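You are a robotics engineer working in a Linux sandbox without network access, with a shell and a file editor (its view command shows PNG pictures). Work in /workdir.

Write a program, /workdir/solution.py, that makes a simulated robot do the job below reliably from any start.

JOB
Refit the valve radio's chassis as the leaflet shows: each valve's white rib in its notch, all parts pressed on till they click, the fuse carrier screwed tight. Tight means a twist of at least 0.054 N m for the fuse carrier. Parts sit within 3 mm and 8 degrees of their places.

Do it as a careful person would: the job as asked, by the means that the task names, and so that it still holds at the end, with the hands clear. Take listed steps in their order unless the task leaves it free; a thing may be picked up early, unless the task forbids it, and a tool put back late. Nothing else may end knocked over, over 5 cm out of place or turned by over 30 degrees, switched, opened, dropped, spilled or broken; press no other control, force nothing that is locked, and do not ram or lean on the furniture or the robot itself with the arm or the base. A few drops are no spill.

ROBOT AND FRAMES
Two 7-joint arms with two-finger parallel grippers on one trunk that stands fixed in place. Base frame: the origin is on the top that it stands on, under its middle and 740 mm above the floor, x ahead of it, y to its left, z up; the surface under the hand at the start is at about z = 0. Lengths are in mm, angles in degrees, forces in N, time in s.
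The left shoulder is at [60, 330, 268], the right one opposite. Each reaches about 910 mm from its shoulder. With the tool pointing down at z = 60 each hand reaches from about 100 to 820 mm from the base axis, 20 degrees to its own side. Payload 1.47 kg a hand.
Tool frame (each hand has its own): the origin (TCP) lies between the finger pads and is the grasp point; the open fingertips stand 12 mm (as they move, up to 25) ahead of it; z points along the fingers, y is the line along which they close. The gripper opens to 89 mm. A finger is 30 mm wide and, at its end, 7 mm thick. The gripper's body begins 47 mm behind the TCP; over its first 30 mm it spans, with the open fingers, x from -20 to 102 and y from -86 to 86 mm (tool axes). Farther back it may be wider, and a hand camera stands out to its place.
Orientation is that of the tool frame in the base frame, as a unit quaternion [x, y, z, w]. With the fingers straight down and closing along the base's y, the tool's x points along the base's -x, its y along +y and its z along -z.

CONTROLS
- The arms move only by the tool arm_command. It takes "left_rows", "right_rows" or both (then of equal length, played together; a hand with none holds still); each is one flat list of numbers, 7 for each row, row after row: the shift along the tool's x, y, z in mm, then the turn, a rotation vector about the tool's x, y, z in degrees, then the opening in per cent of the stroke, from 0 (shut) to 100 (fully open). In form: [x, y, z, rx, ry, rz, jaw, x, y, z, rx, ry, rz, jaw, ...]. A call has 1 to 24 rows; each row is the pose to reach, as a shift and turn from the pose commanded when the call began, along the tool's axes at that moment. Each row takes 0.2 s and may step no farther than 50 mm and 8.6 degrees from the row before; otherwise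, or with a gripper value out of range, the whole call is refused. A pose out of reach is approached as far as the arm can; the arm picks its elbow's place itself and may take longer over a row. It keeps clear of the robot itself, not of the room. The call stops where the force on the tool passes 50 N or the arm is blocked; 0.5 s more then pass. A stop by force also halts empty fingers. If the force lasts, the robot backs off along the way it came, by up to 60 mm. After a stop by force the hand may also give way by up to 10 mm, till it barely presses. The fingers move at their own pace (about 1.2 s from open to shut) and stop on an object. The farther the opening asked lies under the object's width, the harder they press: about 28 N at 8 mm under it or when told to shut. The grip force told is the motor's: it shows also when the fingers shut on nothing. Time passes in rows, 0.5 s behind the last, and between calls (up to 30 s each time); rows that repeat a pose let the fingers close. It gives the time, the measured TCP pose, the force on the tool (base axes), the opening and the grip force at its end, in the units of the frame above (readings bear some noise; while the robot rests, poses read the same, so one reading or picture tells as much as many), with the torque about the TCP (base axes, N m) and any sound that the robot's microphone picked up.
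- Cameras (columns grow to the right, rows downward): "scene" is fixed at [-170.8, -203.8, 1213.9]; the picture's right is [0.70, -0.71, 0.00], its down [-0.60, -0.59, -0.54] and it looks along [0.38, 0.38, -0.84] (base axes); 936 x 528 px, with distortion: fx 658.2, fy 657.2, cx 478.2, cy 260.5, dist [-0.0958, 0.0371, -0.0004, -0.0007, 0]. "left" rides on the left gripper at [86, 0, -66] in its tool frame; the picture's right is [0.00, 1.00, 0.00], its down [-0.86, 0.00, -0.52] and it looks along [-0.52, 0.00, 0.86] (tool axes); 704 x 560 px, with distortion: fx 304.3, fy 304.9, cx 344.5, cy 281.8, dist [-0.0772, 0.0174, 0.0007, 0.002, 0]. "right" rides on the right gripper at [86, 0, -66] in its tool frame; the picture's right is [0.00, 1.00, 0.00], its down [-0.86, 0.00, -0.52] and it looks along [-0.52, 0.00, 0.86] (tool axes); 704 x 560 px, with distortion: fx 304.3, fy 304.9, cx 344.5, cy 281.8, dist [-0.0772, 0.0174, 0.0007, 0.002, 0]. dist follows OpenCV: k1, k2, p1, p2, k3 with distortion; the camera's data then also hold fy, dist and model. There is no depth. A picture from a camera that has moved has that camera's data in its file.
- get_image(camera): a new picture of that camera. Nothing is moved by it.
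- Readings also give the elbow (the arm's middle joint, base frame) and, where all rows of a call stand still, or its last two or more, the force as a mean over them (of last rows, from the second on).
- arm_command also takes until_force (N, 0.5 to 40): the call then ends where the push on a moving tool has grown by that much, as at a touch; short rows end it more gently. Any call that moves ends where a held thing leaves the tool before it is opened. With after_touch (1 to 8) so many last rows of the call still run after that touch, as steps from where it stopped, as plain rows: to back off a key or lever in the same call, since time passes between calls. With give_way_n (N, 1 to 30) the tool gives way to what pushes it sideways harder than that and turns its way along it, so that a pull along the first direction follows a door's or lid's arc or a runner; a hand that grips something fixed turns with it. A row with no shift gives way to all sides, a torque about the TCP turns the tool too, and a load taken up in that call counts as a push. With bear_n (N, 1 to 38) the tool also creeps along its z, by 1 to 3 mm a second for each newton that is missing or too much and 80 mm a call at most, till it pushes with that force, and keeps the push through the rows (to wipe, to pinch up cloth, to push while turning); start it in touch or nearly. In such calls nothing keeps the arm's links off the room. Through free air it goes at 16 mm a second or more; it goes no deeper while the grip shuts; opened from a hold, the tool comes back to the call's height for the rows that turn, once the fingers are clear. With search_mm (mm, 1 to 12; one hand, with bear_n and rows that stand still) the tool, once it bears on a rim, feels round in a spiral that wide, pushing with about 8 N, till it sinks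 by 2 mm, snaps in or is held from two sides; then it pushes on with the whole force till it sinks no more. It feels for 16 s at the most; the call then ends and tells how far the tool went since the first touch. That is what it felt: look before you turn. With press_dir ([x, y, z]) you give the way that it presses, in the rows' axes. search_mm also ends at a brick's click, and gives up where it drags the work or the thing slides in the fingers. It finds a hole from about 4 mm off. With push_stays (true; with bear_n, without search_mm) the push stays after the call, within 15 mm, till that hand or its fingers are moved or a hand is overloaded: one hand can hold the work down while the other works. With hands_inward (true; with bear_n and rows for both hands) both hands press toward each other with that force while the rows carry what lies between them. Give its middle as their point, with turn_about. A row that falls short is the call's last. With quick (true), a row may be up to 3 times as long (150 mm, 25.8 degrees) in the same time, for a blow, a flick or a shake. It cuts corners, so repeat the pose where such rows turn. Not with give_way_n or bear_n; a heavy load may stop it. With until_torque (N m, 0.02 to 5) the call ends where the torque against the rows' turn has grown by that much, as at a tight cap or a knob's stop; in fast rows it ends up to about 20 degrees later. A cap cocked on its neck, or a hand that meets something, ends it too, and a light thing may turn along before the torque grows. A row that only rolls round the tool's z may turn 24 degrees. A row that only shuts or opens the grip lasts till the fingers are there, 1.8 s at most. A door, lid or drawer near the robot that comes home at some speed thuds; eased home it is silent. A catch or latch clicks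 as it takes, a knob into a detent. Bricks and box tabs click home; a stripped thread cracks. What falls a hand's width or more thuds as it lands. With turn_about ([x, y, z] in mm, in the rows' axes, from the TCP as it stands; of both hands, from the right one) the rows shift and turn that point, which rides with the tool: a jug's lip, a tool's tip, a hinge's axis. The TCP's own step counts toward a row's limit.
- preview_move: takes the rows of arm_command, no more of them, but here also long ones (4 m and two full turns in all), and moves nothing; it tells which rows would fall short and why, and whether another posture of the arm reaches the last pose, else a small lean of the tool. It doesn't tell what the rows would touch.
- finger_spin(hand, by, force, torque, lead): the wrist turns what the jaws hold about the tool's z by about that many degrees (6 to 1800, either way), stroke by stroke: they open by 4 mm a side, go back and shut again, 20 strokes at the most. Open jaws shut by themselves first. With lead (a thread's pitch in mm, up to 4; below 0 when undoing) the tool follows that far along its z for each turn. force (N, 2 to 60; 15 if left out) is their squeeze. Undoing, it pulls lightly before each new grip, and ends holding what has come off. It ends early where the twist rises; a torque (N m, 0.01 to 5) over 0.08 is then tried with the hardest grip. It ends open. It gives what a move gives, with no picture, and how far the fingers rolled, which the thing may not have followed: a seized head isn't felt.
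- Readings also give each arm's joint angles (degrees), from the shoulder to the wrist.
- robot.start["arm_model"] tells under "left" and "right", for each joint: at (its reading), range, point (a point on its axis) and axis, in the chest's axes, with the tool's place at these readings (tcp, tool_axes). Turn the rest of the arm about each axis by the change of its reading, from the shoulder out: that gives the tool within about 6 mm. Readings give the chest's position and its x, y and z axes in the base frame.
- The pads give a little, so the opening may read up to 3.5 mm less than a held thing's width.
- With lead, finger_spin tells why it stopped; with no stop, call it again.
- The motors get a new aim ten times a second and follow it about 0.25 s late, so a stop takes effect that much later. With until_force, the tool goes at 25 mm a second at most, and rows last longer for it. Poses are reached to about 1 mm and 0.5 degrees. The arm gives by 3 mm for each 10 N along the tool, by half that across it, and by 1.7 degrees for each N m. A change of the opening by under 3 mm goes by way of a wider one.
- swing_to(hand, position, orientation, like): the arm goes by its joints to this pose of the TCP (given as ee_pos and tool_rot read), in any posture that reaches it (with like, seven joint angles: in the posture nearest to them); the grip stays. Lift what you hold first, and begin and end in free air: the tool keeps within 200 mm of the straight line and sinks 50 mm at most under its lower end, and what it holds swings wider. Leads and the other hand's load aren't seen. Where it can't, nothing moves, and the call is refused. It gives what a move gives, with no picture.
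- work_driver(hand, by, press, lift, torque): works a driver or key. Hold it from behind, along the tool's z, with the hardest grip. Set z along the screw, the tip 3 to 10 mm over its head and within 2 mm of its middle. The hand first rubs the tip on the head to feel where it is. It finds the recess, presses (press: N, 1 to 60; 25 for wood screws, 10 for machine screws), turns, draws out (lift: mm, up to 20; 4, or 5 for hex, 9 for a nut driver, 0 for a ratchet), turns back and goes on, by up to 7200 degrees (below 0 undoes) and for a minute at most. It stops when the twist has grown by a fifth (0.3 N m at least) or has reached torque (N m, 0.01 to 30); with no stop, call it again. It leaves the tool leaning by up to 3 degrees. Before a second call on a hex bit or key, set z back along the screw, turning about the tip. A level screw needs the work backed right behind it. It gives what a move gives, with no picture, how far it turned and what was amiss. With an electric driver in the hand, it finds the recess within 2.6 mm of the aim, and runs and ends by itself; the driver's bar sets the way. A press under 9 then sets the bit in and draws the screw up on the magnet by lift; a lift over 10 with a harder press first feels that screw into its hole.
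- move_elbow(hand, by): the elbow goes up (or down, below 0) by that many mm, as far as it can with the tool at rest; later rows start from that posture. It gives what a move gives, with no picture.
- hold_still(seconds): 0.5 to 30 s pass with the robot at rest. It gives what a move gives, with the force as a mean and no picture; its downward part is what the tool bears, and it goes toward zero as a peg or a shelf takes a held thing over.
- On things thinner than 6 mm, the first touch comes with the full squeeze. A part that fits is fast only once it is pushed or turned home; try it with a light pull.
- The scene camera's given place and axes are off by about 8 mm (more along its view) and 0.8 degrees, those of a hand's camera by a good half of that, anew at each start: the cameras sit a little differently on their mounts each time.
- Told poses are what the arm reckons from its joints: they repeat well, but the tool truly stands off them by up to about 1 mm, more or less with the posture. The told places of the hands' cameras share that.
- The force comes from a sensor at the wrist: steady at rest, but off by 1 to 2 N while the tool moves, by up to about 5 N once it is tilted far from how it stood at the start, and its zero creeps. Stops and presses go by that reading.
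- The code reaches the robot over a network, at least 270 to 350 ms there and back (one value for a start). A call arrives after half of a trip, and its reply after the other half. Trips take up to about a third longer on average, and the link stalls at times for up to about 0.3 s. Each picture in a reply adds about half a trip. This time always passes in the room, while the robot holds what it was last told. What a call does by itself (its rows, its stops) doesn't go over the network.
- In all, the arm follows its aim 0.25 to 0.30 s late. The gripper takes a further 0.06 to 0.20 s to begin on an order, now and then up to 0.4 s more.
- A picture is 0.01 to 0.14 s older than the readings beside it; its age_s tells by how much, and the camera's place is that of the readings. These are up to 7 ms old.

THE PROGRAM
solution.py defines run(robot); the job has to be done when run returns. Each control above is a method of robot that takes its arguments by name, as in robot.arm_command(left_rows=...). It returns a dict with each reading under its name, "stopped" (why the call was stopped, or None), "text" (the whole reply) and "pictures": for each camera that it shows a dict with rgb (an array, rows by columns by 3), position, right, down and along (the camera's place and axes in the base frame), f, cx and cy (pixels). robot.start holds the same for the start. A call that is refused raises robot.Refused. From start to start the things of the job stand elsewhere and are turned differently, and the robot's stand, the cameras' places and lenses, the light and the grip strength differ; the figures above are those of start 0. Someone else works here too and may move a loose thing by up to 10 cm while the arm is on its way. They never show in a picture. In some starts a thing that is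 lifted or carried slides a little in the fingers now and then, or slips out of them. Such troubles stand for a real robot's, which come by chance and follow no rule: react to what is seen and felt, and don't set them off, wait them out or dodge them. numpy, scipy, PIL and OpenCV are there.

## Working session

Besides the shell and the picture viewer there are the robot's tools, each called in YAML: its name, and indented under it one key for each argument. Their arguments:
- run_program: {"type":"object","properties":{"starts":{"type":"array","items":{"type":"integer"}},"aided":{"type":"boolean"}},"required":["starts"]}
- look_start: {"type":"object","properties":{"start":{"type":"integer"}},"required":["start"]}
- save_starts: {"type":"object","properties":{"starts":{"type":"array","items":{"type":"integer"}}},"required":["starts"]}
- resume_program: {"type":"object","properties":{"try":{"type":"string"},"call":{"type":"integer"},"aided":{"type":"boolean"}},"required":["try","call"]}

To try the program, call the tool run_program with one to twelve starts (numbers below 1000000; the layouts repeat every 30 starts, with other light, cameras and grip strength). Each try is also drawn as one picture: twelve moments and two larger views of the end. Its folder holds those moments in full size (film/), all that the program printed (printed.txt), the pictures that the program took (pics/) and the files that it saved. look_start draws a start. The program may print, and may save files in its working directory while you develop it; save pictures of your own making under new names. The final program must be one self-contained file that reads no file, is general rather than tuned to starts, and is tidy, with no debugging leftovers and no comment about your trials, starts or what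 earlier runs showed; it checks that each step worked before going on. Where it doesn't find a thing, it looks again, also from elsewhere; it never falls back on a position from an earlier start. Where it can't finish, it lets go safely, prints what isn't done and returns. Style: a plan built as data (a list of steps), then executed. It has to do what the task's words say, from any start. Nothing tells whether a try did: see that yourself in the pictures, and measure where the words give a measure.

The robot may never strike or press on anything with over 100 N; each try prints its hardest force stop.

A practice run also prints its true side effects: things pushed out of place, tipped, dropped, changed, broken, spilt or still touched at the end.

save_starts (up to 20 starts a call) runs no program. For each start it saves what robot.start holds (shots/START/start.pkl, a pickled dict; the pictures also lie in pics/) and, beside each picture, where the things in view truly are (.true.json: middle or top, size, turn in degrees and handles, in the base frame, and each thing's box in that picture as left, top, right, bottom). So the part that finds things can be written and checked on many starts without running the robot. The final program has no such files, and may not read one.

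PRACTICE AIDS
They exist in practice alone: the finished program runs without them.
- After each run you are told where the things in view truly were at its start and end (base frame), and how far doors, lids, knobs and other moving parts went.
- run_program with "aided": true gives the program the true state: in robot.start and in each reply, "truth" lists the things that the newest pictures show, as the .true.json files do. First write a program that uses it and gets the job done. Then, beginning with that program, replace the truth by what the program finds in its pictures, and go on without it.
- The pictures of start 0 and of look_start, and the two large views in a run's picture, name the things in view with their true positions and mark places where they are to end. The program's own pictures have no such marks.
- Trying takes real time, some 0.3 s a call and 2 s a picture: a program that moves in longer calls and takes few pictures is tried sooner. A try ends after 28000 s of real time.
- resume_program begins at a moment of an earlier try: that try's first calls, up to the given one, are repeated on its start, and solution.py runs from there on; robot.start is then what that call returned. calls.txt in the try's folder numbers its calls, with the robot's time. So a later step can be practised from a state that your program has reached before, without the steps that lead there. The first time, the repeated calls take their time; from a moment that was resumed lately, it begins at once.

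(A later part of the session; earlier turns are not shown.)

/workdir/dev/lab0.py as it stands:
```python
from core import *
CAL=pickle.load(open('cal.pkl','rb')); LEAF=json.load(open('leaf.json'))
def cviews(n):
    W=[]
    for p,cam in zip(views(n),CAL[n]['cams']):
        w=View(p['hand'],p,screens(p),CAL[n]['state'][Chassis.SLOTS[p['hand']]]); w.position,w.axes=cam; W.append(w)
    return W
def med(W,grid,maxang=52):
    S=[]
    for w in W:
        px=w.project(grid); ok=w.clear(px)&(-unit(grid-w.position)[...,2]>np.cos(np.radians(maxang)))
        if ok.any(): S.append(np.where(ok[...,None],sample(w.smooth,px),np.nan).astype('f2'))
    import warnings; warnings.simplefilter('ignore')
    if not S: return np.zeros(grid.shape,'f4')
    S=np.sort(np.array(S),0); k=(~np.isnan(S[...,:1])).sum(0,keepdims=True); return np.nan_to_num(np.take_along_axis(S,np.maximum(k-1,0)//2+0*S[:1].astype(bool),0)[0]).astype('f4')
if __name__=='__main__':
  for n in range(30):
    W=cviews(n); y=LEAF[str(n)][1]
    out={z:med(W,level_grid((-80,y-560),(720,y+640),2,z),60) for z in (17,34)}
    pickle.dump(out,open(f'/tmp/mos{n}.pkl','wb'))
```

```bash
cd /workdir; cat src/k_job.py src/x_plan.py; head -c 600 src/y_net.py; cat dev/harness.py dev/build.sh
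```

```text
# ---------------------------------------------------------------- handling the parts

class Fitter:
    """Carries out the steps: picks a part up, brings it to its place, makes it fast and checks it."""

    SQUEEZE = 12        # how far under a part's width the fingers are told to close
    SLIDE = 26          # how far a part may have slid down between them

    def __init__(self, robot):
        self.robot, self.arms = robot, Arms(robot)
        self.bench = Bench(self.arms)
        self.planner = Planner(self.arms, self.bench)
        self.scout = Scout(self.arms, self.bench, self.planner)
        self.hand = self.part = self.grip = self.way_up = None
        self.fast = False

    def held(self):
        return self.grip.part(self.part.kind, *self.arms.pose(self.hand))

    def hold(self, part, grip):
        """Note what the hand holds; the swings allow for its sliding."""
        self.clicked()
        self.part, self.grip, self.fast = part, grip, False
        self.arms.load[self.hand] = np.zeros((0, 4))
        if part:
            load = grip.part(part.kind, np.zeros(3), np.eye(3))
            self.arms.load[self.hand] = np.r_[load.balls(), load.balls()[:1] - np.r_[15 * load.axes[:, 2], 0]]

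    def clicked(self):
        """Whether the held part has clicked home; a pop that is not its own is that of a part beside it."""
        while self.arms.sounds:
            sound, balls = self.arms.sounds.pop(0)
            if sound == "snap":
                self.fast = self.part is not None
            elif sound == "pop" and self.fast:
                self.fast = False
            elif sound == "pop":
                self.bench.loosen(balls)
        return self.fast

    def check_grip(self):
        if self.arms.opening(self.hand) < self.arms.jaw[self.hand] + 2.5:
            name = self.part.kind.name
            self.hold(None, None)
            raise Trouble(f"the {name} has slipped out of the fingers")

    def hover(self, position, stop):
        """Swing to the stop above a tool position."""
        self.scout.go(self.hand, stop.joints)
        self.way_up = position[2] + stop.lift[2], stop.lift

    def rise(self):
        """Back into free air, the way the hand came down."""
        if self.way_up is not None:
            (level, lift), position = self.way_up, self.arms.aim[self.hand][0]
            self.way_up = None
            if position[2] < level - 2:
                self.arms.move(self.hand, position + lift * (level - position[2]) / lift[2], step=20)
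        self.clicked()

    def let_go(self, place):
        """Open the fingers; the part counts as loose in that place till it is known to be fast."""
        self.bench.loose.append(Thing(place.kind, place.foot, place.axes, 3, 2, misfits=self.part.misfits))
        opening = self.grip.width + 2 * FINGER_ROOM
        self.hold(None, None)
        self.arms.move(self.hand, jaw=opening)

    def close_in(self, thing, grip, stop):
        """Bring the open fingers round a loose part, looking at it from above and again from near."""
        arms, bench, planned = self.arms, self.bench, grip.tool(thing)
        thing.failed.append((self.hand, planned[1]))
        self.hover(planned[0], stop)
        arms.move(self.hand, jaw=grip.width + 2 * FINGER_ROOM, dwell=2)
        tips = carry_balls(hand_balls(grip.width), *planned)[len(BODY_BALLS):] @ (0, 0, 1, -1)
        near = min(thing.prism().top - tips.min() + 8, stop.lift[2])
        for height, pace in ((near, {"step": 15, "dwell": 1}), (0, {"step": 4, "until_force": 4})):
            plain, shown = bench.look(self.hand).support(thing)
            if thing.seen != bench.looks and (height or thing not in bench.loose or plain * (1 - shown) > 0.2):
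                thing.trust -= 1
                raise Trouble(f"the {thing.kind.name} is not seen where it was")
            position, axes = grip.tool(thing)
            if (length(position - planned[0]) > 12 or length(spin_of(axes.T @ planned[1])) > 20
                    or tool_gap(carry_balls(squeezed(grip.width), position, axes), bench.obstacles(but=thing)) < -1):
                thing.failed.pop()
                raise Trouble(f"things round the {thing.kind.name} are not as they were")
            if arms.move(self.hand, position + height * stop.lift / stop.lift[2], axes, **pace):
                raise Trouble(f"the hand does not get down to the {thing.kind.name}")

    def pick(self, thing, hand, grip, stop):
        """Grip a loose part and lift it."""
        arms, self.hand = self.arms, hand
        self.close_in(thing, grip, stop)
        position = (arms.pose(hand)[0] - thing.foot) @ thing.axes
        position -= grip.axes[:, 1] * (position @ grip.axes[:, 1])
        arms.move(hand, jaw=grip.width - self.SQUEEZE)
        if not -4 < (closed := arms.opening(hand)) - grip.width < 2.5:
            arms.move(hand, jaw=grip.width + 2 * FINGER_ROOM)
            raise Trouble(f"the fingers closed to {closed} mm, not on the {thing.kind.name}")
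        self.bench.loose.remove(thing)
        self.hold(thing, grip._replace(position=position))
        self.fast = True    # a part taken from its socket may pop as it comes up
        self.rise()
        self.fast = False
        self.check_grip()

    def bring(self, target, stop):
        """Carry the held part over a target and look at that."""
        self.hover(self.grip.tool(target)[0], stop)
        self.check_grip()
        return self.bench.look(self.hand, self.held())

    def lower(self, target, entry):
        """Let the held part down on a target till it touches."""
        position, axes = self.grip.tool(target)
        stopped = (self.arms.move(self.hand, position + (entry + 4) * UP, axes, step=5, until_force=4)
                   or self.arms.move(self.hand, position - 18 * UP, axes, step=2.5, until_force=4))
        self.check_grip()
        if stopped == FELL_SHORT or self.short_of(target) > entry + self.SLIDE:
            raise Trouble(f"the {target.kind.name} does not get down to its place")

    def short_of(self, target):
        return self.held().foot[2] - target.foot[2]

    def set_down(self, near):
        """Stand the held part on a free spot that the given hand reaches well, or else back where it was."""
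        part = self.part
        spots = [spot for spot in self.planner.spots(self.hand, near) if length(spot - part.foot) > 40]
        for spot in spots[:12] + [part.foot * (1, 1, 0)] + self.planner.spots(self.hand, self.hand)[:12]:
            way = self.planner.putting(self.hand, self.grip, Thing(part.kind, spot, np.eye(3)), np.arange(0, 360, 15))
            if way is None or not self.scout.can_go(self.hand, way[1].joints):
                continue
            target = way[0]
            self.bring(*way)
            if self.planner.clearance(self.grip.turned([0]), target, UP[None]) > 0:
                self.lower(target, 4)
                self.let_go(target)
                self.rise()
                self.bench.look(self.hand)
                return
        raise Trouble(f"there is no free spot for the {part.kind.name}")

    def fit(self, step, turned, stop):
        """Bring the held part over its place, make it fast there, and check it in a picture."""
        bench, yaw = self.bench, bearing(turned.axes[:, 0]) - self.bench.chassis.yaw
        sighting = self.bring(turned, stop)
        if sighting.chassis_due > 100 and not sighting.chassis_found:
            self.rise()
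            self.scout.find_chassis([])
            raise Trouble("the chassis was not seen where it had been")
        target = Thing(step.kind, sighting.as_told(bench.chassis.place(step.seat)), turn(2, bench.chassis.yaw + yaw))
        self.lower(target, step.kind.entry)
        if not step.finish(self, target):
            self.part.misfits.append(step)
            self.rise()
            return
        bench.loose = [thing for thing in bench.loose if not thing.overlaps(target)]
        bench.fitted.append(step)
        self.rise()
        plain, shown = bench.look(self.hand).support(bench.seated(step))
        if plain > 0.5 and shown < 0.3 and step in bench.fitted:
            bench.fitted.remove(step)
            raise Trouble(f"the {step.kind.name} is not seen in its place")

    def feel(self, force):
        """Bear down, feeling round for the socket."""
        down = -self.arms.aim[self.hand][1][2]
        self.arms.move(self.hand, dwell=3, bear_n=force, press_dir=down.tolist(), search_mm=3)
        self.check_grip()

    def press(self, target):
        """Work a part into its socket till it clicks, and let go."""
        touch = self.short_of(target)
        for force in (8, 10, 12):
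            if not self.clicked():
                self.feel(force)
        if self.clicked():
            self.let_go(target)
        elif target.kind.keyed or self.short_of(target) > max(touch - 3, 3) or not self.press_top(target):
            raise Trouble(f"the {target.kind.name} does not click home")
        return True

    def press_top(self, target):
        """Let go of a part that sticks in its socket and push on its top with shut fingers; tells whether it clicked."""
        arms, hand, way_up = self.arms, self.hand, self.way_up
        tips = carry_balls(hand_balls(0), np.zeros(3), arms.aim[hand][1])
        tip = tips[tips[:, 2] < tips[:, 2].min() + 1].mean(0)
        top = target.foot + (target.kind.height + tip[3]) * UP - tip[:3]
        self.let_go(target)
        self.rise()
        self.way_up = way_up
        arms.move(hand, jaw=0)
        arms.move(hand, top + (target.kind.entry + 3) * UP, step=5, until_force=4)
        for force in (12, 22):
            arms.move(hand, top - 10 * UP, step=1.5, until_force=force)
            if any(sound == "snap" for sound, _ in arms.sounds):
                return True
        return False

    def cover(self, target):
        """Slip a can over a valve and let go if it clicks; each can clicks in just one of the places."""
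        fitted = len(self.bench.fitted)
        for force in (6, 8, 8):
            if not self.clicked() and self.short_of(target) > 2.5:
                self.feel(force)
        if not self.clicked() and self.short_of(target) <= 2.5:
            self.arms.move(self.hand, self.arms.aim[self.hand][0] - 6 * UP, step=1.5, until_force=7)
        clicked = self.clicked()
        if len(self.bench.fitted) < fitted:
            raise Trouble("the valve under the can has come loose")
        if clicked:
            self.let_go(target)
        elif self.short_of(target) > 2.5:
            raise Trouble(f"the {target.kind.name} does not go down over its valve")
        return clicked

    def screw(self, target):
        """Drop the carrier into its holder and turn it till it is tight."""
        arms, hand = self.arms, self.hand
        for force in (6, 6):
            if self.short_of(target) > 4.5:
                self.feel(force)
        if self.short_of(target) > 4.5:
            raise Trouble(f"the {target.kind.name} does not enter its holder")
        tight = False
        for _ in range(4):
            arms.note(hand, self.robot.finger_spin(hand=hand, by=360, force=22, torque=0.09, lead=1.0))
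            arms.aim[hand] = arms.pose(hand)
            tight = "rose to the torque" in arms.reply["text"]
            if tight or arms.reply["stopped"]:
                break
        self.let_go(target)
        if not tight:
            raise Trouble(f"the {target.kind.name} does not get tight")
        return True

    def fetch(self, places):
        """Get a part for one of these like places into a hand that can fit it, or do one thing toward that."""
        planner, kind = self.planner, places[0].kind
        stock = self.scout.find(kind, len(places))
        if not stock:
            raise Trouble(f"no {kind.name} is to be seen")
        for thing in stock:
            if all(step in thing.misfits for step in places):
                thing.misfits.clear()
        pitches = (0,) if places[0].finish is Fitter.screw else PITCHES
        for thing in stock:
            if thing.standing and (not kind.keyed or self.scout.find_rib(thing)):
                target = self.bench.seated(next(step for step in places if step not in thing.misfits))
                if way := planner.fetching(thing, target, pitches, self.scout.busy):
                    return self.pick(thing, *way)
        if stock[0] not in self.bench.loose:
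            return None
        for group in (lambda: stock, lambda: planner.hindrances(stock[0], self.scout.busy)):
            for thing in group():
                if way := planner.shifting(thing, self.scout.busy):
                    self.pick(thing, *way)
                    return self.set_down(self.nearer(places[0]))
        raise Trouble(f"no hand can get at the {kind.name}")

    def nearer(self, step):
        return min(HANDS, key=lambda hand: length(self.bench.chassis.place(step.seat) - SHOULDER[hand]))

    def advance(self, places):
        """One go at filling one of these like places."""
        if self.part:
            self.set_down(self.nearer(places[0]))
        self.fetch(places)
        for step in places:
            if self.part and step not in self.part.misfits:
                way = self.planner.putting(self.hand, self.grip, self.bench.seated(step), like_turns(step.kind))
                if way:
                    self.fit(step, *way)

    def wind_up(self):
        """Put down what is still held and take both hands away."""
        self.rise()
        if self.part:
            self.set_down(self.hand)
        for hand in HANDS:
            self.scout.park(hand)


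# ---------------------------------------------------------------- the plan

# A step: the kind of part, the place of its foot in the chassis' frame, and how it is made fast.
Step = namedtuple("Step", "kind seat finish")
PLAN = [
    Step(KNOB, (5, -80, 47.6), Fitter.press),
    Step(KNOB, (69, -80, 47.6), Fitter.press),
    Step(KNOB, (133, -80, 47.6), Fitter.press),
    Step(COILS[0], (-58, -62, 45), Fitter.press),
    Step(COILS[1], (-103, -62, 45), Fitter.press),
    Step(COILS[2], (-148, -62, 45), Fitter.press),
    Step(FUSE, (146, 76, 85), Fitter.screw),
    Step(LINK, (109, 76, 82), Fitter.press),
    Step(CAPACITOR, (-12, 75, 45), Fitter.press),
    Step(CAPACITOR, (45, 75, 45), Fitter.press),
    Step(FILTER, (-75, 12, 45), Fitter.press),
    Step(FILTER, (45, 12, 45), Fitter.press),
    Step(BLUE, (105, 12, 45), Fitter.press),
    Step(GOLD, (-15, 12, 45), Fitter.press),
    Step(RED, (-135, 12, 45), Fitter.press),
    Step(SILVER, (-72, 75, 45), Fitter.press),
    Step(BLACK, (-135, 75, 45), Fitter.press),
    Step(CAN, (-135, 12, 45), Fitter.cover),
    Step(CAN, (-15, 12, 45), Fitter.cover),
    Step(CAN, (105, 12, 45), Fitter.cover),
]
PATIENCE = 14       # goes in a row that fit no further part, before the job is given up


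def open_steps(fitter):
    return [step for step in PLAN if step not in fitter.bench.fitted]


def attempt(fitter, action, *arguments):
    """Run an action; after a trouble, tell of it and bring the hand back up."""
    try:
        action(*arguments)
        return True
    except (Trouble, fitter.robot.Refused) as trouble:
        print("trouble:", trouble)
        fitter.rise()
        return False


def execute(fitter):
    """Work through the plan in its order; places for like parts are filled in any order."""
    goes, fewest = 0, len(PLAN)
    while goes < PATIENCE and (steps := open_steps(fitter)):
        attempt(fitter, fitter.advance, [step for step in steps if step.kind is steps[0].kind])
        left = len(open_steps(fitter))
        goes, fewest = 0 if left < fewest else goes + 1, min(left, fewest)


def run(robot):
    fitter = Fitter(robot)
    if any(attempt(fitter, fitter.scout.survey) for _ in range(3)):
        execute(fitter)
    any(attempt(fitter, fitter.wind_up) for _ in range(3))
    for step in open_steps(fitter):
        print(f"not done: the {step.kind.name} at {step.seat[:2]} on the chassis")
    print(f"{len(fitter.bench.fitted)} of {len(PLAN)} parts are fitted")


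# ---------------------------------------------------------------- the network's layers: taps, inputs, outputs; its weights

NETWORK_SHAPE = {
    "stem": (1, 48, 16), "e1": (9, 16, 16), "d2": (1, 64, 24), "e2": (9, 24, 24),
    "d3": (1, 96, 32), "e3": (9, 32, 32), "d4": (1, 128, 44), "e4": (9, 44, 44),
    "f4": (9, 44, 44), "u3": (1, 44, 32), "g3": (9, 32, 32), "u2": (1, 32, 24),
    "g2": (9, 24, 24), "u1": (1, 24, 16), "g1": (9, 16, 16), "out": (1, 16, 18)}
NETWORK = """
cmV|Ad+_(`dKdJ)ufu(RKHuN-JZr7JlMo<>ov_z>*4iQDoSlO@7MxZr9kuO9s18%1Q<*ycQ7q_84<ZySZFLYzQ7ml%K@1^~kP`_3Y@r^&KSV3R0+y1*km

# ================================================================ DEV HARNESS
import os, pickle, time
np.set_printoptions(precision=1, suppress=True, linewidth=200, floatmode='fixed')
LOG = open('log.txt', 'w'); REC = open('rec.pkl', 'wb')
def log(*a): print(*a, file=LOG, flush=True)
_print = print
def print(*a, **k):
    if k: return _print(*a, **k)
    _print(*a, file=LOG, flush=True)
    if not str(a[0]).startswith('trouble') or len(SAID) < 12: SAID.append(1); _print(*a)
SAID = []
class Spy:
    def __init__(s, r): s.r = r; s.start = r.start; s.Refused = r.Refused; s.n = 0; s.truth = r.start.get('truth'); s.t = 0
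    def __getattr__(s, name):
        def f(**kw):
            try: o = getattr(s.r, name)(**kw)
            except s.r.Refused as e: log('   REFUSED', name, str(e)[:150]); s.n += REFUSALS_COUNT; raise
            s.n += 1
            if name == 'get_image': s.truth = o.get('truth'); s.pic = {k: v for k, v in o['pictures'][kw['camera']].items() if k != 'rgb'}; return o
            h = kw.get('hand') or ('left' if 'left_rows' in kw else 'right'); s.t = o['time']
            ex = [l[:400 if name == 'finger_spin' else 110].replace('tool went since the first touch', 'went') for l in o['text'].split('\n') if l and not re.match(r'(time|left_|right_|chest|head pan|(left|right) joints allow|stopped in|truth)', l)]
            rows = kw.get(h + '_rows')
            log('  ', s.n, name[:5], h[0], o['time'], {k: v for k, v in kw.items() if not k.endswith('rows') and k not in ('position', 'orientation', 'like', 'hand', 'press_dir')} or '', np.array(o[h + '_ee_pos']), 'F', np.array(o[h + '_wrist_force']), 'M', *o[h + '_moment'], 'o', o[h + '_opening'], o[h + '_finger_force'], re.sub(r'.*hand\): ', '', o['stopped'] or '').replace('the force on the tool changed by as much as was asked', 'TOUCH')[:150 if name == 'finger_spin' else 40], *ex)
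            return o
        return f
REFUSALS_COUNT = 1; MOVES = []
def truths(spy):
    T = spy.truth; T = (T['things'] if isinstance(T, dict) else T) or []
    return T
def true_near(spy, kind, middle):
    c = [t for t in truths(spy) if kind.name.endswith(t['name'].replace(' wave', ''))]
    return min(c, key=lambda t: length(np.array(t['centre']) - middle)) if c else None
def describe(spy, thing, frame=np.eye(3)):
    t = true_near(spy, thing.kind, thing.middle)
    if t is None: return 'no truth'
    y = '' if not thing.kind.symmetry else 'yaw %.1f' % wrap(t['yaw'] - 90 * (thing.kind.symmetry == 1) - bearing(thing.axes[:, 0]), 360 / thing.kind.symmetry)
    return '%s %s tilt %s' % ((np.array(t['centre']) - thing.middle) @ frame, y, t.get('tilt'))
def instrument(F):
    spy, b = F.robot, F.bench; look = b.look; F.target = None
    def look2(hand, *a, **k):
        t0 = time.process_time(); s = look(hand, *a, **k); A = F.arms; extra = ''; R = A.pose(hand)[1]; R = turn(2, bearing(R[:, 1]) - 90)
        if F.part: extra = 'held true-est(tool) ' + describe(spy, F.held(), R)
        elif F.target is not None: extra = 'target true-est ' + describe(spy, F.target, R) + ' doubt %.1f trust %.1f%s' % (F.target.doubt, F.target.trust, '' if F.target.seen == b.looks else ' UNSEEN')
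        log('  ', spy.n, 'look', hand[0], 'chassis %d/%d' % (s.chassis_found, s.chassis_due), s.as_told(b.chassis.place((0, 0, 45))) - b.chassis.place((0, 0, 45)) if s.chassis_found else '', extra, 'cpu %.1f' % (time.process_time() - t0))
        pickle.dump(dict(call=spy.n, hand=hand, pic=spy.pic, truth=truths(spy), joints={h: A.joints(h) for h in HANDS}, opening={h: A.opening(h) for h in HANDS}, tcp=A.pose(hand), eye=s.true_eye, told_eye=(s.view.position, s.view.axes), found=s.chassis_found, state=b.chassis.state.copy(), leaflet=b.leaflet,
                         fitted=[(KINDS.index(st.kind), st.seat) for st in b.fitted], held=F.part and (KINDS.index(F.part.kind), F.held().foot, F.held().axes), loose=[(KINDS.index(t.kind), t.foot, t.axes, t.trust, t.doubt, t.seen == b.looks) for t in b.loose], phase=F.phase), REC); REC.flush()
        return s
    b.look = look2; F.phase = 'survey'; mv = F.arms.move
    def move(hand, position=None, axes=None, **k):
        r = mv(hand, position, axes, **k)
        if position is not None and not r: MOVES.append((spy.n, hand, F.phase, F.arms.aim[hand], F.arms.pose(hand), F.arms.joints(hand), k))
        return r
    F.arms.move = move
    def wrapm(name, before):
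        m = getattr(F, name)
        def g(*a, **k):
            F.phase = name; before(*a, **k)
            try: return m(*a, **k)
            finally: F.target = None; F.phase = 'other'
        setattr(F, name, g)
    def bp(thing, hand, grip, stop): F.target = thing; log('== pick', thing.kind.name, hand, thing.foot, 'pitch %.0f' % np.degrees(np.arccos(min(1, -grip.axes[2, 2]))), 'cost %.0f' % stop.cost, 'standing' if thing.standing else 'LYING')
    def bf(step, *a): F.target = b.seated(step); log('== fit', step.kind.name, F.target.foot, 'tcp z %.1f' % F.grip.tool(F.target)[0][2])
    wrapm('pick', bp); wrapm('fit', bf); wrapm('set_down', lambda *a: log('== set down'))
    sv = F.scout.survey
    def survey():
        sv(); log('SURVEY', spy.t, 'chassis', b.chassis.state[12:], 'leaflet', np.array(b.leaflet), 'edges', b.edges, b.edge_found, 'stock', ''.join(str(len(b.stock(k))) for k in KINDS), 'cpu %.0f' % time.process_time())
    F.scout.survey = survey
_execute = execute
def execute(fitter):
    for _ in range(3):
        _execute(fitter)
        if not open_steps(fitter): break
        step = open_steps(fitter)[0]; print('GIVEN UP', step.kind.name, step.seat); PLAN.remove(step)
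_loosen = Bench.loosen
def _loosen2(self, balls):
    before = list(self.fitted); _loosen(self, balls); print('POP', [s.kind.name for s in before if s not in self.fitted])
Bench.loosen = _loosen2
_init, _run = Fitter.__init__, run
def _init2(self, robot): _init(self, robot); instrument(self)
Fitter.__init__ = _init2
def run(robot):
    spy = Spy(robot)
    try: _run(spy)
    finally: print('time', spy.t, 'cpu %.0f' % time.process_time()); log('END', spy.t); pickle.dump(MOVES, open('moves.pkl', 'wb'))
#!/bin/bash
# build.sh [dev extra.py]
cd /workdir; cat src/[a-y]_*.py > solution.py
if [ "$1" = dev ]; then cat dev/harness.py $2 >> solution.py; fi
python3 -m py_compile solution.py && wc -c solution.py
```

```bash
cd /workdir/dev; ls; cat lab2.py lab3.py labels.py rec.py; ls -la ../data | head -40; du -sh ../data ../runs; df -h /workdir | tail -1
```

```text
ba.py
ba8.pkl
build.sh
cal.pkl
core.py
drift.py
e1.py
e2.py
e3.py
e4.py
ed.py
exp.sh
exp_head.py
fitc.py
fits.py
harness.py
held.py
kin.py
lab0.py
lab1.py
lab2.py
lab3.py
labels.py
lay.py
layouts.json
leaf.json
leaf.pkl
leaf.py
leaf2.py
lg.sh
lib0.py
mock0.py
mock1.py
net.py
orth.py
ov.py
packnet.py
parts.json
rec.py
replay.py
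restore.py
room.json
s1.py
t1.py
t10.py
t11.py
t12.py
t13.py
t14.py
t15.py
t16.py
t17.py
t18.py
t2.py
t20.py
t21.py
t22.py
t23.py
t24.py
t25.py
t26.py
t27.py
t28.py
t29.py
t3.py
t30.py
t31.py
t32.py
t33.py
t34.py
t35.py
t36.py
t37.py
t38.py
t39.pkl
t39.py
t4.py
t40.py
t41.py
t5.py
t6.py
t7.py
t8.py
t9.py
vw.py
w1.pkl
w2.pkl
w3.pkl
w4.pkl
x_data.py
from rec import *
def tpose(t):
    k=kind_of(t['name']); c=np.array(t['centre'],float)
    A=turn(2,t['yaw']-90*(k.symmetry==1)) if t['tilt']<45 else turn(2,t['yaw']-90)@turn(1,90)
    return k,c-A[:,2]*k.height/2,A
def scene(r,n):
    """things in a record: [kind, foot, axes, state]"""
    C=Chassis(); C.state=r['state']; T=[]; S=static_things(n%30); odd=False
    for t in r['truth']:
        if 'chassis' in t['name']: continue
        k,f,A=tpose(t); T.append([k,f,A,'loose' if f[2]<3 or t['tilt']>45 else 'other']); odd|=6<t['tilt']<84 or t['tilt']>96
    def add(k,f,A,st):
        if not any(u[0] is k and length(u[1]-f)<15 for u in T): T.append([k,f,A,st])
    late=[KNOB,*COILS,BLOCK]; full=len(r['truth'])>=16
    if r['phase']=='survey':
        for k,f,A in S:
            if k is BLOCK or full and k in late: add(k,f,A,'loose')
    else:
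        for i,f,A,trust,doubt,seen in r['loose']:
            k=KINDS[i]; s=[u for u in S if u[0] is k and length(u[1]-f)<(5 if k is not BLOCK else 15)]
            if (k is BLOCK or full and k in late) and (s or trust>3.9 and k is KNOB): add(*(s[0] if s else (k,f,A)),'loose')
        if not any(u[0] is BLOCK for u in T): add(*[u for u in S if u[0] is BLOCK][0],'loose')
    for i,seat in r['fitted']:
        k=KINDS[i]; f=C.place(seat); add(k,f,turn(2,C.yaw-90*(k.symmetry==1)),'')
        for u in T:
            if u[0] is k and length(u[1]-f)<3: u[1]=f; u[3]='fitted'
    if r['held']:
        i,f,A=r['held']; add(KINDS[i],f,A,'')
        for u in T:
            if u[0] is KINDS[i] and length(u[1]-f)<15: u[3]='held'
    return T,C,odd
def crop(w,p,half=70,z=3):
    c=w.project(p); M=np.array([[z,0,-z*(c[0]-half)+(z-1)/2],[0,z,-z*(c[1]-half)+(z-1)/2]]); return cv2.warpAffine((w.rgb*1.5).clip(0,255).astype('u1'),M,(2*half*z,)*2,flags=cv2.INTER_CUBIC),lambda P:(w.project(P)@M[:,:2].T+M[:,2])
class Geo(Sighting):
    def __init__(s,view,fixed): s.view,s.fixed=view,fixed
def align(w,th,fixed,basis,R=4.,mask=None):
    """shift along two directions that puts the outline on the picture's edges"""
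    g=Geo(w,fixed); P,N=g.contour(th); ok=g.in_sight(P) if mask is None else mask(P,N)
    if ok.sum()<15: return None
    P,N=P[ok],N[ok]; px=w.project(P); J=np.stack([((w.project(P+e)-px)*N).sum(-1) for e in basis],-1); win=abs(J).sum(1).max()*R+2; st=np.arange(-win,win,.25)
    pr=tone(sample(w.smooth,px[:,None]+N[:,None]*st[:,None])); G=length(pr[:,6:]-pr[:,:-6]); G=G/(G+.25); st=st[3:-3]
    d=np.stack(np.meshgrid(*[np.arange(-R,R+.01,.125)]*2),-1).reshape(-1,2); i=((d@J.T-st[0])*4).round().astype(int).clip(0,len(st)-1)
    S=G[np.arange(len(P)),i].mean(1); b=S.argmax(); return d[b],S[b],S[b]-np.median(S)
RUNS=sorted(os.path.basename(x) for x in glob.glob('/workdir/runs/01[12]_start*'))
from lab2 import *
XY=np.eye(3)[:2]
SUNK={CAPACITOR:11.5,FUSE:10.5,LINK:7.5,**{k:9.5 for k in (BLUE,GOLD,RED,SILVER,BLACK)}}
def shift(w,T,fixed,off,R=2.5):
    """line the loose things up with the picture"""
    got=[]
    for u in T:
        if u[3] not in('loose','other'): continue
        u[1]=u[1]+off*(u[0] not in (KNOB,BLOCK) or u[3]=='other'); th=Thing(*u[:3])
        if 304/length(th.middle-w.position)>.95 and w.sees(th.middle[None])[0][0] and u[0] is not BLOCK:
            a=align(w,th,fixed,XY,R)
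            if a and a[2]>.1 and abs(a[0]).max()<R-.1: u[1]=u[1]+np.r_[a[0],0]; got.append(a[0])
    return got
def survey_data(n):
    D=[]; C=Chassis(); C.state=CAL[n]['state']; fixed=MAST+[prism(C.place((0,0,0)),PLATE_HALF,C.yaw,45)]; W=list(zip(cviews(n),views(n))); got=[]
    for w,p in W: got+=shift(w,[[*u,'loose'] for u in static_things(n) if u[0] not in (KNOB,BLOCK)],fixed,np.zeros(3),4)
    off=np.r_[np.median(got,0),0] if len(got)>5 else np.zeros(3)
    for w,p in W:
        T=[[*u,'loose'] for u in static_things(n)]; shift(w,T,fixed,off)
        lab,cen=render(w,[u[:3] for u in T],CAL[n]['state'][12:],ROOM[str(n)]['leaf'],np.r_[label_balls(p),MASTB],(*p['tcp'],p['opening'][p['hand']]),[(C.place((*m,0)),r,t) for m,r,t in STUBS]); D.append(pack(w,lab,cen,n))
    print(n,off,len(got),flush=True); pickle.dump(D,open(f'/workdir/data/s{n}.pkl','wb'))
def run_data(run,show=None):
    n=int(run.split('start')[1]); R=records(run); got={h:[] for h in HANDS}; D=[]; ims=[]
    for r in R:
        if r['phase']=='pick' and not r['held'] and r['eye'][0][2]<240:
            T,C,odd=scene(r,n); u=min(T,key=lambda u:length(u[1]-r['tcp'][0]))
            if u[0] is not KNOB: got[r['hand']]+=shift(rview(r),[u],MAST,np.zeros(3),5)
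    offs={h:np.r_[np.median(got[h],0),0] if len(got[h])>3 else np.zeros(3) for h in HANDS}; last=None; prev=None
    for r in R:
        T,C,odd=scene(r,n); w=rview(r,r['found']>0); fixed=MAST+[prism(C.place((0,0,0)),PLATE_HALF,C.yaw,45)]; op=r['opening'][r['hand']]
        if odd: continue
        (p0,A0),(p1,A1)=r['told_eye'],(w.position,w.axes); Rm=A1@A0.T; fix=lambda p:p1+Rm@(p-p0); tp,tA=fix(r['tcp'][0]),Rm@r['tcp'][1]
        shift(w,T,fixed,offs[r['hand']]); balls=label_balls(r); own=length(balls[:,:3]-r['tcp'][0])<200; balls[own,:3]=p1+(balls[own,:3]-p0)@Rm.T
        covered=[u[1] for u in T if u[3]=='fitted']; stubs=[(C.place((*m,0)),rr,t) for m,rr,t in STUBS]; stubs=[s for s in stubs if not any(length((s[0]-f)[:2])<4 for f in covered)]
        def draw():
            th=[(*u[:3],(lambda P,z,s=SUNK[u[0]]:z<s) if u[3]=='fitted' and u[0] in SUNK else None) for u in T]
            wt=[6 if u[3]=='held' or length((u[1]-tp)[:2])<30 else .5 if u[3]=='fitted' else 1 for u in T]
            return render(w,th,r['state'][12:],r['leaflet'],np.r_[balls,MASTB],(tp,tA,op),stubs,wt)
        for i,u in enumerate(T):
            if u[3]=='held':
                if any(u[0] is k for k in (KNOB,*COILS)) and length(u[1]-r['held'][1])<1e-6: pass
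                else: u[1]=u[1]+offs[r['hand']]
                f=fix(u[1]); f=f-tA[:,1]*((f-tp)@tA[:,1]); u[1]=f; lab,_=draw(); inst=render.inst.copy(); grown=cv2.dilate(((inst==i)&(lab[...,2]>0)).astype('u1'),np.ones((3,3)))
                def mask(P,N):
                    px=w.project(P); c,rw=px.round().clip(0,w.size-1).astype(int).T; y=abs((P-tp)@tA[:,1]); z=(P-tp)@tA[:,2]
                    return (grown[rw,c]>0)&((y<op/2-1.5)|(z>fingertip(op)+3))
                B=turn(2,bearing(tA[:,1])-90).T[:2]*np.array([[1],[.4]]); a=align(w,Thing(*u[:3]),fixed,B,3,mask)
                if a and a[2]>.07 and abs(a[0]).max()<2.9: u[1]=u[1]+a[0]@B
        lab,cen=draw(); d=pack(w,lab,cen,n); near=[length((u[1]-tp)[:2])<30 for u in T]
        d['w']=.6 if r['phase']=='survey' else 1.; d['up']=True; D.append(d)
        if show and r['call'] in show: ims.append(overlay(w.rgb,lab)[110:500,150:540])
    print(run,len(R),len(D),offs,flush=True)
    if show: return ims
    pickle.dump(D,open(f'/workdir/data/r{run}.pkl','wb'))
if __name__=='__main__':
    for a in sys.argv[1:]: survey_data(int(a)) if a.isdigit() else run_data(a)
from lab0 import *
import os
ROOM=json.load(open('/workdir/dev/room.json')); PARTS=json.load(open('/workdir/dev/parts.json'))
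def kind_of(name):
    name=name.replace(' wave','')
    return [k for k in KINDS if k.name.endswith(name)][0]
def truth_pose(t):
    k=kind_of(t['name']); c=np.array(t['centre'],float)
    A=turn(2,t['yaw']-(90 if k.symmetry==1 else 0))
    return k,c-A[:,2]*k.height/2,A
def box_hit(eye,P,c,yaw,lo,hi):
    R=turn(2,yaw) if np.isscalar(yaw) else yaw; o=(eye-c)@R; d=(P-eye)@R; d[abs(d)<1e-9]=1e-9; a=(np.array(lo)-o)/d; b=(np.array(hi)-o)/d
    tn=np.minimum(a,b).max(-1); tf=np.maximum(a,b).min(-1); return (tn<tf)&(tn<1-1.5/length(d))&(tf>0)
RIB=((11.5,-2,0),(15.2,2,17))
def render(w,things,chs,leaf,balls,tool,stubs=(),weights=None):
    """things: (kind,foot,axes,hide_below). labels: class, height, ignore"""
    H,Wd=w.rgb.shape[:2]; cls=np.zeros((H,Wd),'u1'); hgt=np.zeros((H,Wd),'u1'); ign=np.zeros((H,Wd),'u1'); zb=np.full((H,Wd),1e9,'f4'); cen=[]; rib=np.zeros((H,Wd),bool); inst=np.full((H,Wd),-1)
    for ti,(k,foot,A,*rest) in enumerate(things):
        R=k.rings(32)@A.T+foot; loc=(R.reshape(-1,3)-w.position)@w.axes
        if (loc[:,2]<.35*length(loc)).any(): continue
        px=w.project(R); lo=np.maximum(px.min((0,1)).astype(int)-10,0); hi=np.minimum(px.max((0,1)).astype(int)+11,(Wd,H))
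        if (hi<=lo).any(): continue
        m=np.zeros(((hi-lo)[::-1]*4),'u1'); q=((px-lo+.5)*4-.5)*16
        for a,b in zip(q,q[1:]): cv2.fillConvexPoly(m,cv2.convexHull(np.r_[a,b].round().astype('i4')),255,8,4)
        m=cv2.resize(m,None,fx=.25,fy=.25,interpolation=cv2.INTER_AREA)>150; mr=np.zeros_like(m)
        if k.symmetry==1:
            q=((w.project(np.array(list(itertools.product(*zip(*RIB))))@A.T+foot)-lo+.5)*4-.5)*16; mr=np.zeros(((hi-lo)[::-1]*4),'u1'); cv2.fillConvexPoly(mr,cv2.convexHull(q.round().astype('i4')),255,8,4); mr=cv2.resize(mr,None,fx=.25,fy=.25,interpolation=cv2.INTER_AREA)>130
        r,c=np.nonzero(m|mr); body,onrib=m[r,c],mr[r,c]
        if not len(r): continue
        r+=lo[1]; c+=lo[0]; d=w.rays(np.c_[c,r]); mid=foot+A[:,2]*k.height/2; rad=np.hypot(k.height/2,np.hypot(k.radius,k.breadth))+1
        ts=(length(mid-w.position)+np.arange(-rad,rad,1.)).astype('f4'); X=((w.position-foot)@A).astype('f4')+(d@A).astype('f4')[:,None]*ts[:,None]
        pz,pr=np.array(k.profile).T; rr=np.interp(X[...,2],pz,pr)
        out=np.maximum(abs(X[...,0])-rr,abs(X[...,1])-k.breadth) if k.breadth else np.hypot(X[...,0],X[...,1])-rr
        out=np.maximum(out,abs(X[...,2]-k.height/2)-k.height/2); i=(out<=np.maximum(out.min(1,keepdims=True),0)).argmax(1); t=ts[i]; z=X[np.arange(len(i)),i,2]; P=w.position+d*t[:,None]
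        if onrib.any(): onrib&=~body|box_hit(w.position,P+d*1.5,foot,A,*RIB)
        occ=box_hit(w.position,P,chs[:3],chs[3],(-174.5,-107,0),(174.5,107,44.5))|box_hit(w.position,P,chs[:3],chs[3],(89,51,0),(167,101,81))|box_hit(w.position,P,np.zeros(3),0,(-110,-30,88),(70,30,105))
        if rest and rest[0]: occ|=rest[0](P,z)
        L=turn(2,leaf[2]); o=(w.position-[leaf[0],leaf[1],0])@L; e=(P-w.position)@L; nrm=np.array([267,0,-152.]); s=-(o@nrm)/(e@nrm); Q=o+e*s[:,None]; occ|=(s>0)&(s<1)&(abs(Q[:,1])<210)&(Q[:,2]>0)&(Q[:,2]<267)
        may=box_hit(w.position,P,np.array([leaf[0],leaf[1],0]),leaf[2],(100,-200,0),(200,200,170))
        for c0,rr0,top in stubs:
            if length((c0-foot)[:2])>6 and length((c0-foot)[:2])<250:
                occ|=box_hit(w.position,P,c0,0,(-.72*rr0,-.72*rr0,0),(.72*rr0,.72*rr0,top-2)); may|=box_hit(w.position,P,c0,0,(-rr0,-rr0,0),(rr0,rr0,top))
        B=balls[:,:3]-w.position; al=d@B.T; ds=np.sqrt(np.maximum((B*B).sum(1)-al**2,0)); front=(al>balls[:,3])&(al<t[:,None]); big=balls[:,3]>16
        occ|=(front&(ds<balls[:,3]-np.where(big,12,.5))).any(1); may|=(front&(ds<balls[:,3]+np.where(big,6,2))).any(1)
        if tool:
            tp,tA,op=tool; tip=fingertip(op)
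            for sg in (1,-1):
                F=tA*[1,sg,1]; occ|=box_hit(w.position,P,tp,F,(-14.3,op/2+.5,tip-50),(14.3,op/2+7,tip-.7)); may|=box_hit(w.position,P,tp,F,(-15.7,op/2+.5,tip-50),(15.7,op/2+14,tip+.7))
        if not tool or length(mid-tool[0])>45: may|=w.robot_depth[r,c]<np.minimum(t,135)
        ok=~occ&(t<zb[r,c]); rib[r[ok],c[ok]]=onrib[ok]; ok&=body; r,c=r[ok],c[ok]; inst[r,c]=ti; zb[r,c]=t[ok]; cls[r,c]=KINDS.index(k)+1; hgt[r,c]=(z[ok]/k.height).clip(0,1)*255; ign[r,c]=may[ok]|(length(mid-w.position)>3*w.focal[0])
        if (~ign[r,c].astype(bool)).sum()>30: cen.append((c.mean(),r.mean(),KINDS.index(k),weights[ti] if weights else 1,w.focal[0]/length(mid-w.position)))
    render.inst=inst; return np.dstack([cls,hgt,np.where(ign>0,0,1+rib+2*(10*w.focal[0]/zb).round().clip(0,120)).astype('u1')]),cen
MASTB=np.array([(0,0,25,48)]+[(-5-.23*(z-105),0,z,17.1) for z in range(60,800,14)],float)
def label_balls(p):
    B=screens(p); own=length(B[:,:3]-p['tcp'][0])<70
    return B[~(own&(B[:,3]<5))]
def pack(w,lab,cen,n): return dict(jpg=cv2.imencode('.jpg',w.rgb[...,::-1],[1,96,cv2.IMWRITE_JPEG_SAMPLING_FACTOR,cv2.IMWRITE_JPEG_SAMPLING_FACTOR_444])[1],lab=cv2.imencode('.png',lab)[1],cen=cen,n=n,plane=(w.focal[0]/length(w.on_level(np.stack(np.meshgrid(np.arange(16,704,32.),np.arange(16,576,32.)),-1),30)-w.position)).astype('f2'))
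def overlay(rgb,lab):
    im=(rgb*1.3).clip(0,255).astype('u1'); e=cv2.morphologyEx(lab[...,0],cv2.MORPH_GRADIENT,np.ones((2,2)))>0; im[e]=(0,255,0); im[lab[...,2]==0]=(255,0,255); im[cv2.morphologyEx(((lab[...,2]>0)&(lab[...,2]%2==0)).astype('u1'),cv2.MORPH_GRADIENT,np.ones((2,2)))>0]=(255,0,0); return im
def static_things(n):
    T=[]
    for t in PARTS[str(n)]:
        if t['tilt']: k=kind_of(t['name']); A=turn(2,t['yaw']-90)@turn(1,90); T.append((k,np.array(t['centre'])-A[:,2]*k.height/2,A))
        else: T.append(truth_pose(t))
    return T
from labels import *
def records(run):
    f=open(f'/workdir/runs/{run}/rec.pkl','rb'); R=[]
    while True:
        try: R.append(pickle.load(f))
        except (EOFError,pickle.UnpicklingError): break
    files=sorted(glob.glob(f'/workdir/runs/{run}/pics/*.png'),key=lambda x:int(os.path.basename(x).split('_')[0])); idx={}
    for x in files:
        if not os.path.exists(x[:-4]+'.json'): continue
        j=json.load(open(x[:-4]+'.json')); idx.setdefault(os.path.basename(x).split('_')[1][:-4],[]).append((np.array(j['position']),int(os.path.basename(x).split('_')[0]),x))
    for r in R:
        c=[(abs(k-r['call']),x) for p,k,x in idx[r['hand']] if length(p-r['pic']['position'])<.3]; r['file']=min(c)[1] if c else None
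    return [r for r in R if r['file']]
def rview(r,true=False):
    p=dict(r['pic']); p['rgb']=cv2.imread(r['file'])[...,::-1].copy(); w=View(r['hand'],p,screens(r),r['state'][Chassis.SLOTS[r['hand']]]); w.position,w.axes=r['eye'] if true else r['told_eye']; return w
PAL=np.array([(0,0,0),(150,90,40),(200,0,255),(255,255,0),(0,255,0),(255,255,255),(255,150,150),(255,128,0),(0,255,255),(0,80,255),(200,160,0),(255,0,0),(170,170,200),(255,0,160),(0,160,130),(120,200,80)],'u1')
def shown(w,layers,crop=(slice(170,470),slice(200,500))):
    ch,h=segment(layers,w.rgb); L=cv2.resize(ch.argmax(-1).astype('u1'),None,fx=2,fy=2,interpolation=0); a=(w.rgb*1.4).clip(0,255).astype('u1'); b=a//2; b[L>0]=PAL[L[L>0]]; return [a[crop],b[crop]]
if __name__=='__main__':
    layers=unpack_network(); R=records(sys.argv[1]); ims=[]
    for c in map(int,sys.argv[2:]):
        r=[r for r in R if r['call']==c][0]; ims+=shown(rview(r),layers)
    save(sheet(ims,6))
total 547592
drwxr-xr-x  3 agent agent     4096 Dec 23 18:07 .
drwxr-xr-x 11 agent agent     4096 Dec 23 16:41 ..
drwxr-xr-x  2 agent agent    36864 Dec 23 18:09 held
-rw-r--r--  1 agent agent 37687385 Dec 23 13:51 r011_start25.pkl
-rw-r--r--  1 agent agent 46235434 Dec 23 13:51 r011_start8.pkl
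-rw-r--r--  1 agent agent 26141154 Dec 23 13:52 r012_start100.pkl
-rw-r--r--  1 agent agent 41058973 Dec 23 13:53 r012_start101.pkl
-rw-r--r--  1 agent agent 30316487 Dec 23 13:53 r012_start102.pkl
-rw-r--r--  1 agent agent 43439404 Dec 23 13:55 r012_start90.pkl
-rw-r--r--  1 agent agent 26761814 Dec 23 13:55 r012_start91.pkl
-rw-r--r--  1 agent agent 33950405 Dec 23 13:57 r012_start92.pkl
-rw-r--r--  1 agent agent 27775778 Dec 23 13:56 r012_start93.pkl
-rw-r--r--  1 agent agent 12583042 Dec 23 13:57 r012_start94.pkl
-rw-r--r--  1 agent agent 41507998 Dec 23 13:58 r012_start95.pkl
-rw-r--r--  1 agent agent 28239806 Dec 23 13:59 r012_start96.pkl
-rw-r--r--  1 agent agent  5330090 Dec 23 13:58 r012_start97.pkl
-rw-r--r--  1 agent agent 25317694 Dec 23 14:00 r012_start99.pkl
-rw-r--r--  1 agent agent  4213733 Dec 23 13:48 s0.pkl
-rw-r--r--  1 agent agent  4802728 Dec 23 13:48 s1.pkl
-rw-r--r--  1 agent agent  4705001 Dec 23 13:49 s10.pkl
-rw-r--r--  1 agent agent  4002007 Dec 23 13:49 s11.pkl
-rw-r--r--  1 agent agent  4154466 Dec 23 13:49 s12.pkl
-rw-r--r--  1 agent agent  5030933 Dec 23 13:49 s13.pkl
-rw-r--r--  1 agent agent  3444228 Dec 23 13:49 s14.pkl
-rw-r--r--  1 agent agent  4814702 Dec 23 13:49 s15.pkl
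-rw-r--r--  1 agent agent  4530222 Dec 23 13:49 s16.pkl
-rw-r--r--  1 agent agent  4785522 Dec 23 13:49 s17.pkl
-rw-r--r--  1 agent agent  4209378 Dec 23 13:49 s18.pkl
-rw-r--r--  1 agent agent  4594386 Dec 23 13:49 s19.pkl
-rw-r--r--  1 agent agent  4244163 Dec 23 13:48 s2.pkl
-rw-r--r--  1 agent agent  4404471 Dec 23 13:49 s20.pkl
-rw-r--r--  1 agent agent  4585068 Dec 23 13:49 s21.pkl
-rw-r--r--  1 agent agent  4525919 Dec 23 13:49 s22.pkl
-rw-r--r--  1 agent agent  4005022 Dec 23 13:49 s23.pkl
-rw-r--r--  1 agent agent  5198708 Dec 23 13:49 s24.pkl
-rw-r--r--  1 agent agent  4834940 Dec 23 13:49 s25.pkl
-rw-r--r--  1 agent agent  3869298 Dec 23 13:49 s26.pkl
-rw-r--r--  1 agent agent  4714522 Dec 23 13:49 s27.pkl
-rw-r--r--  1 agent agent  3928626 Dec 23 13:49 s28.pkl
4.0G	../data
3.7G	../runs
/dev/vda        252G   10G   72G  13% /
```

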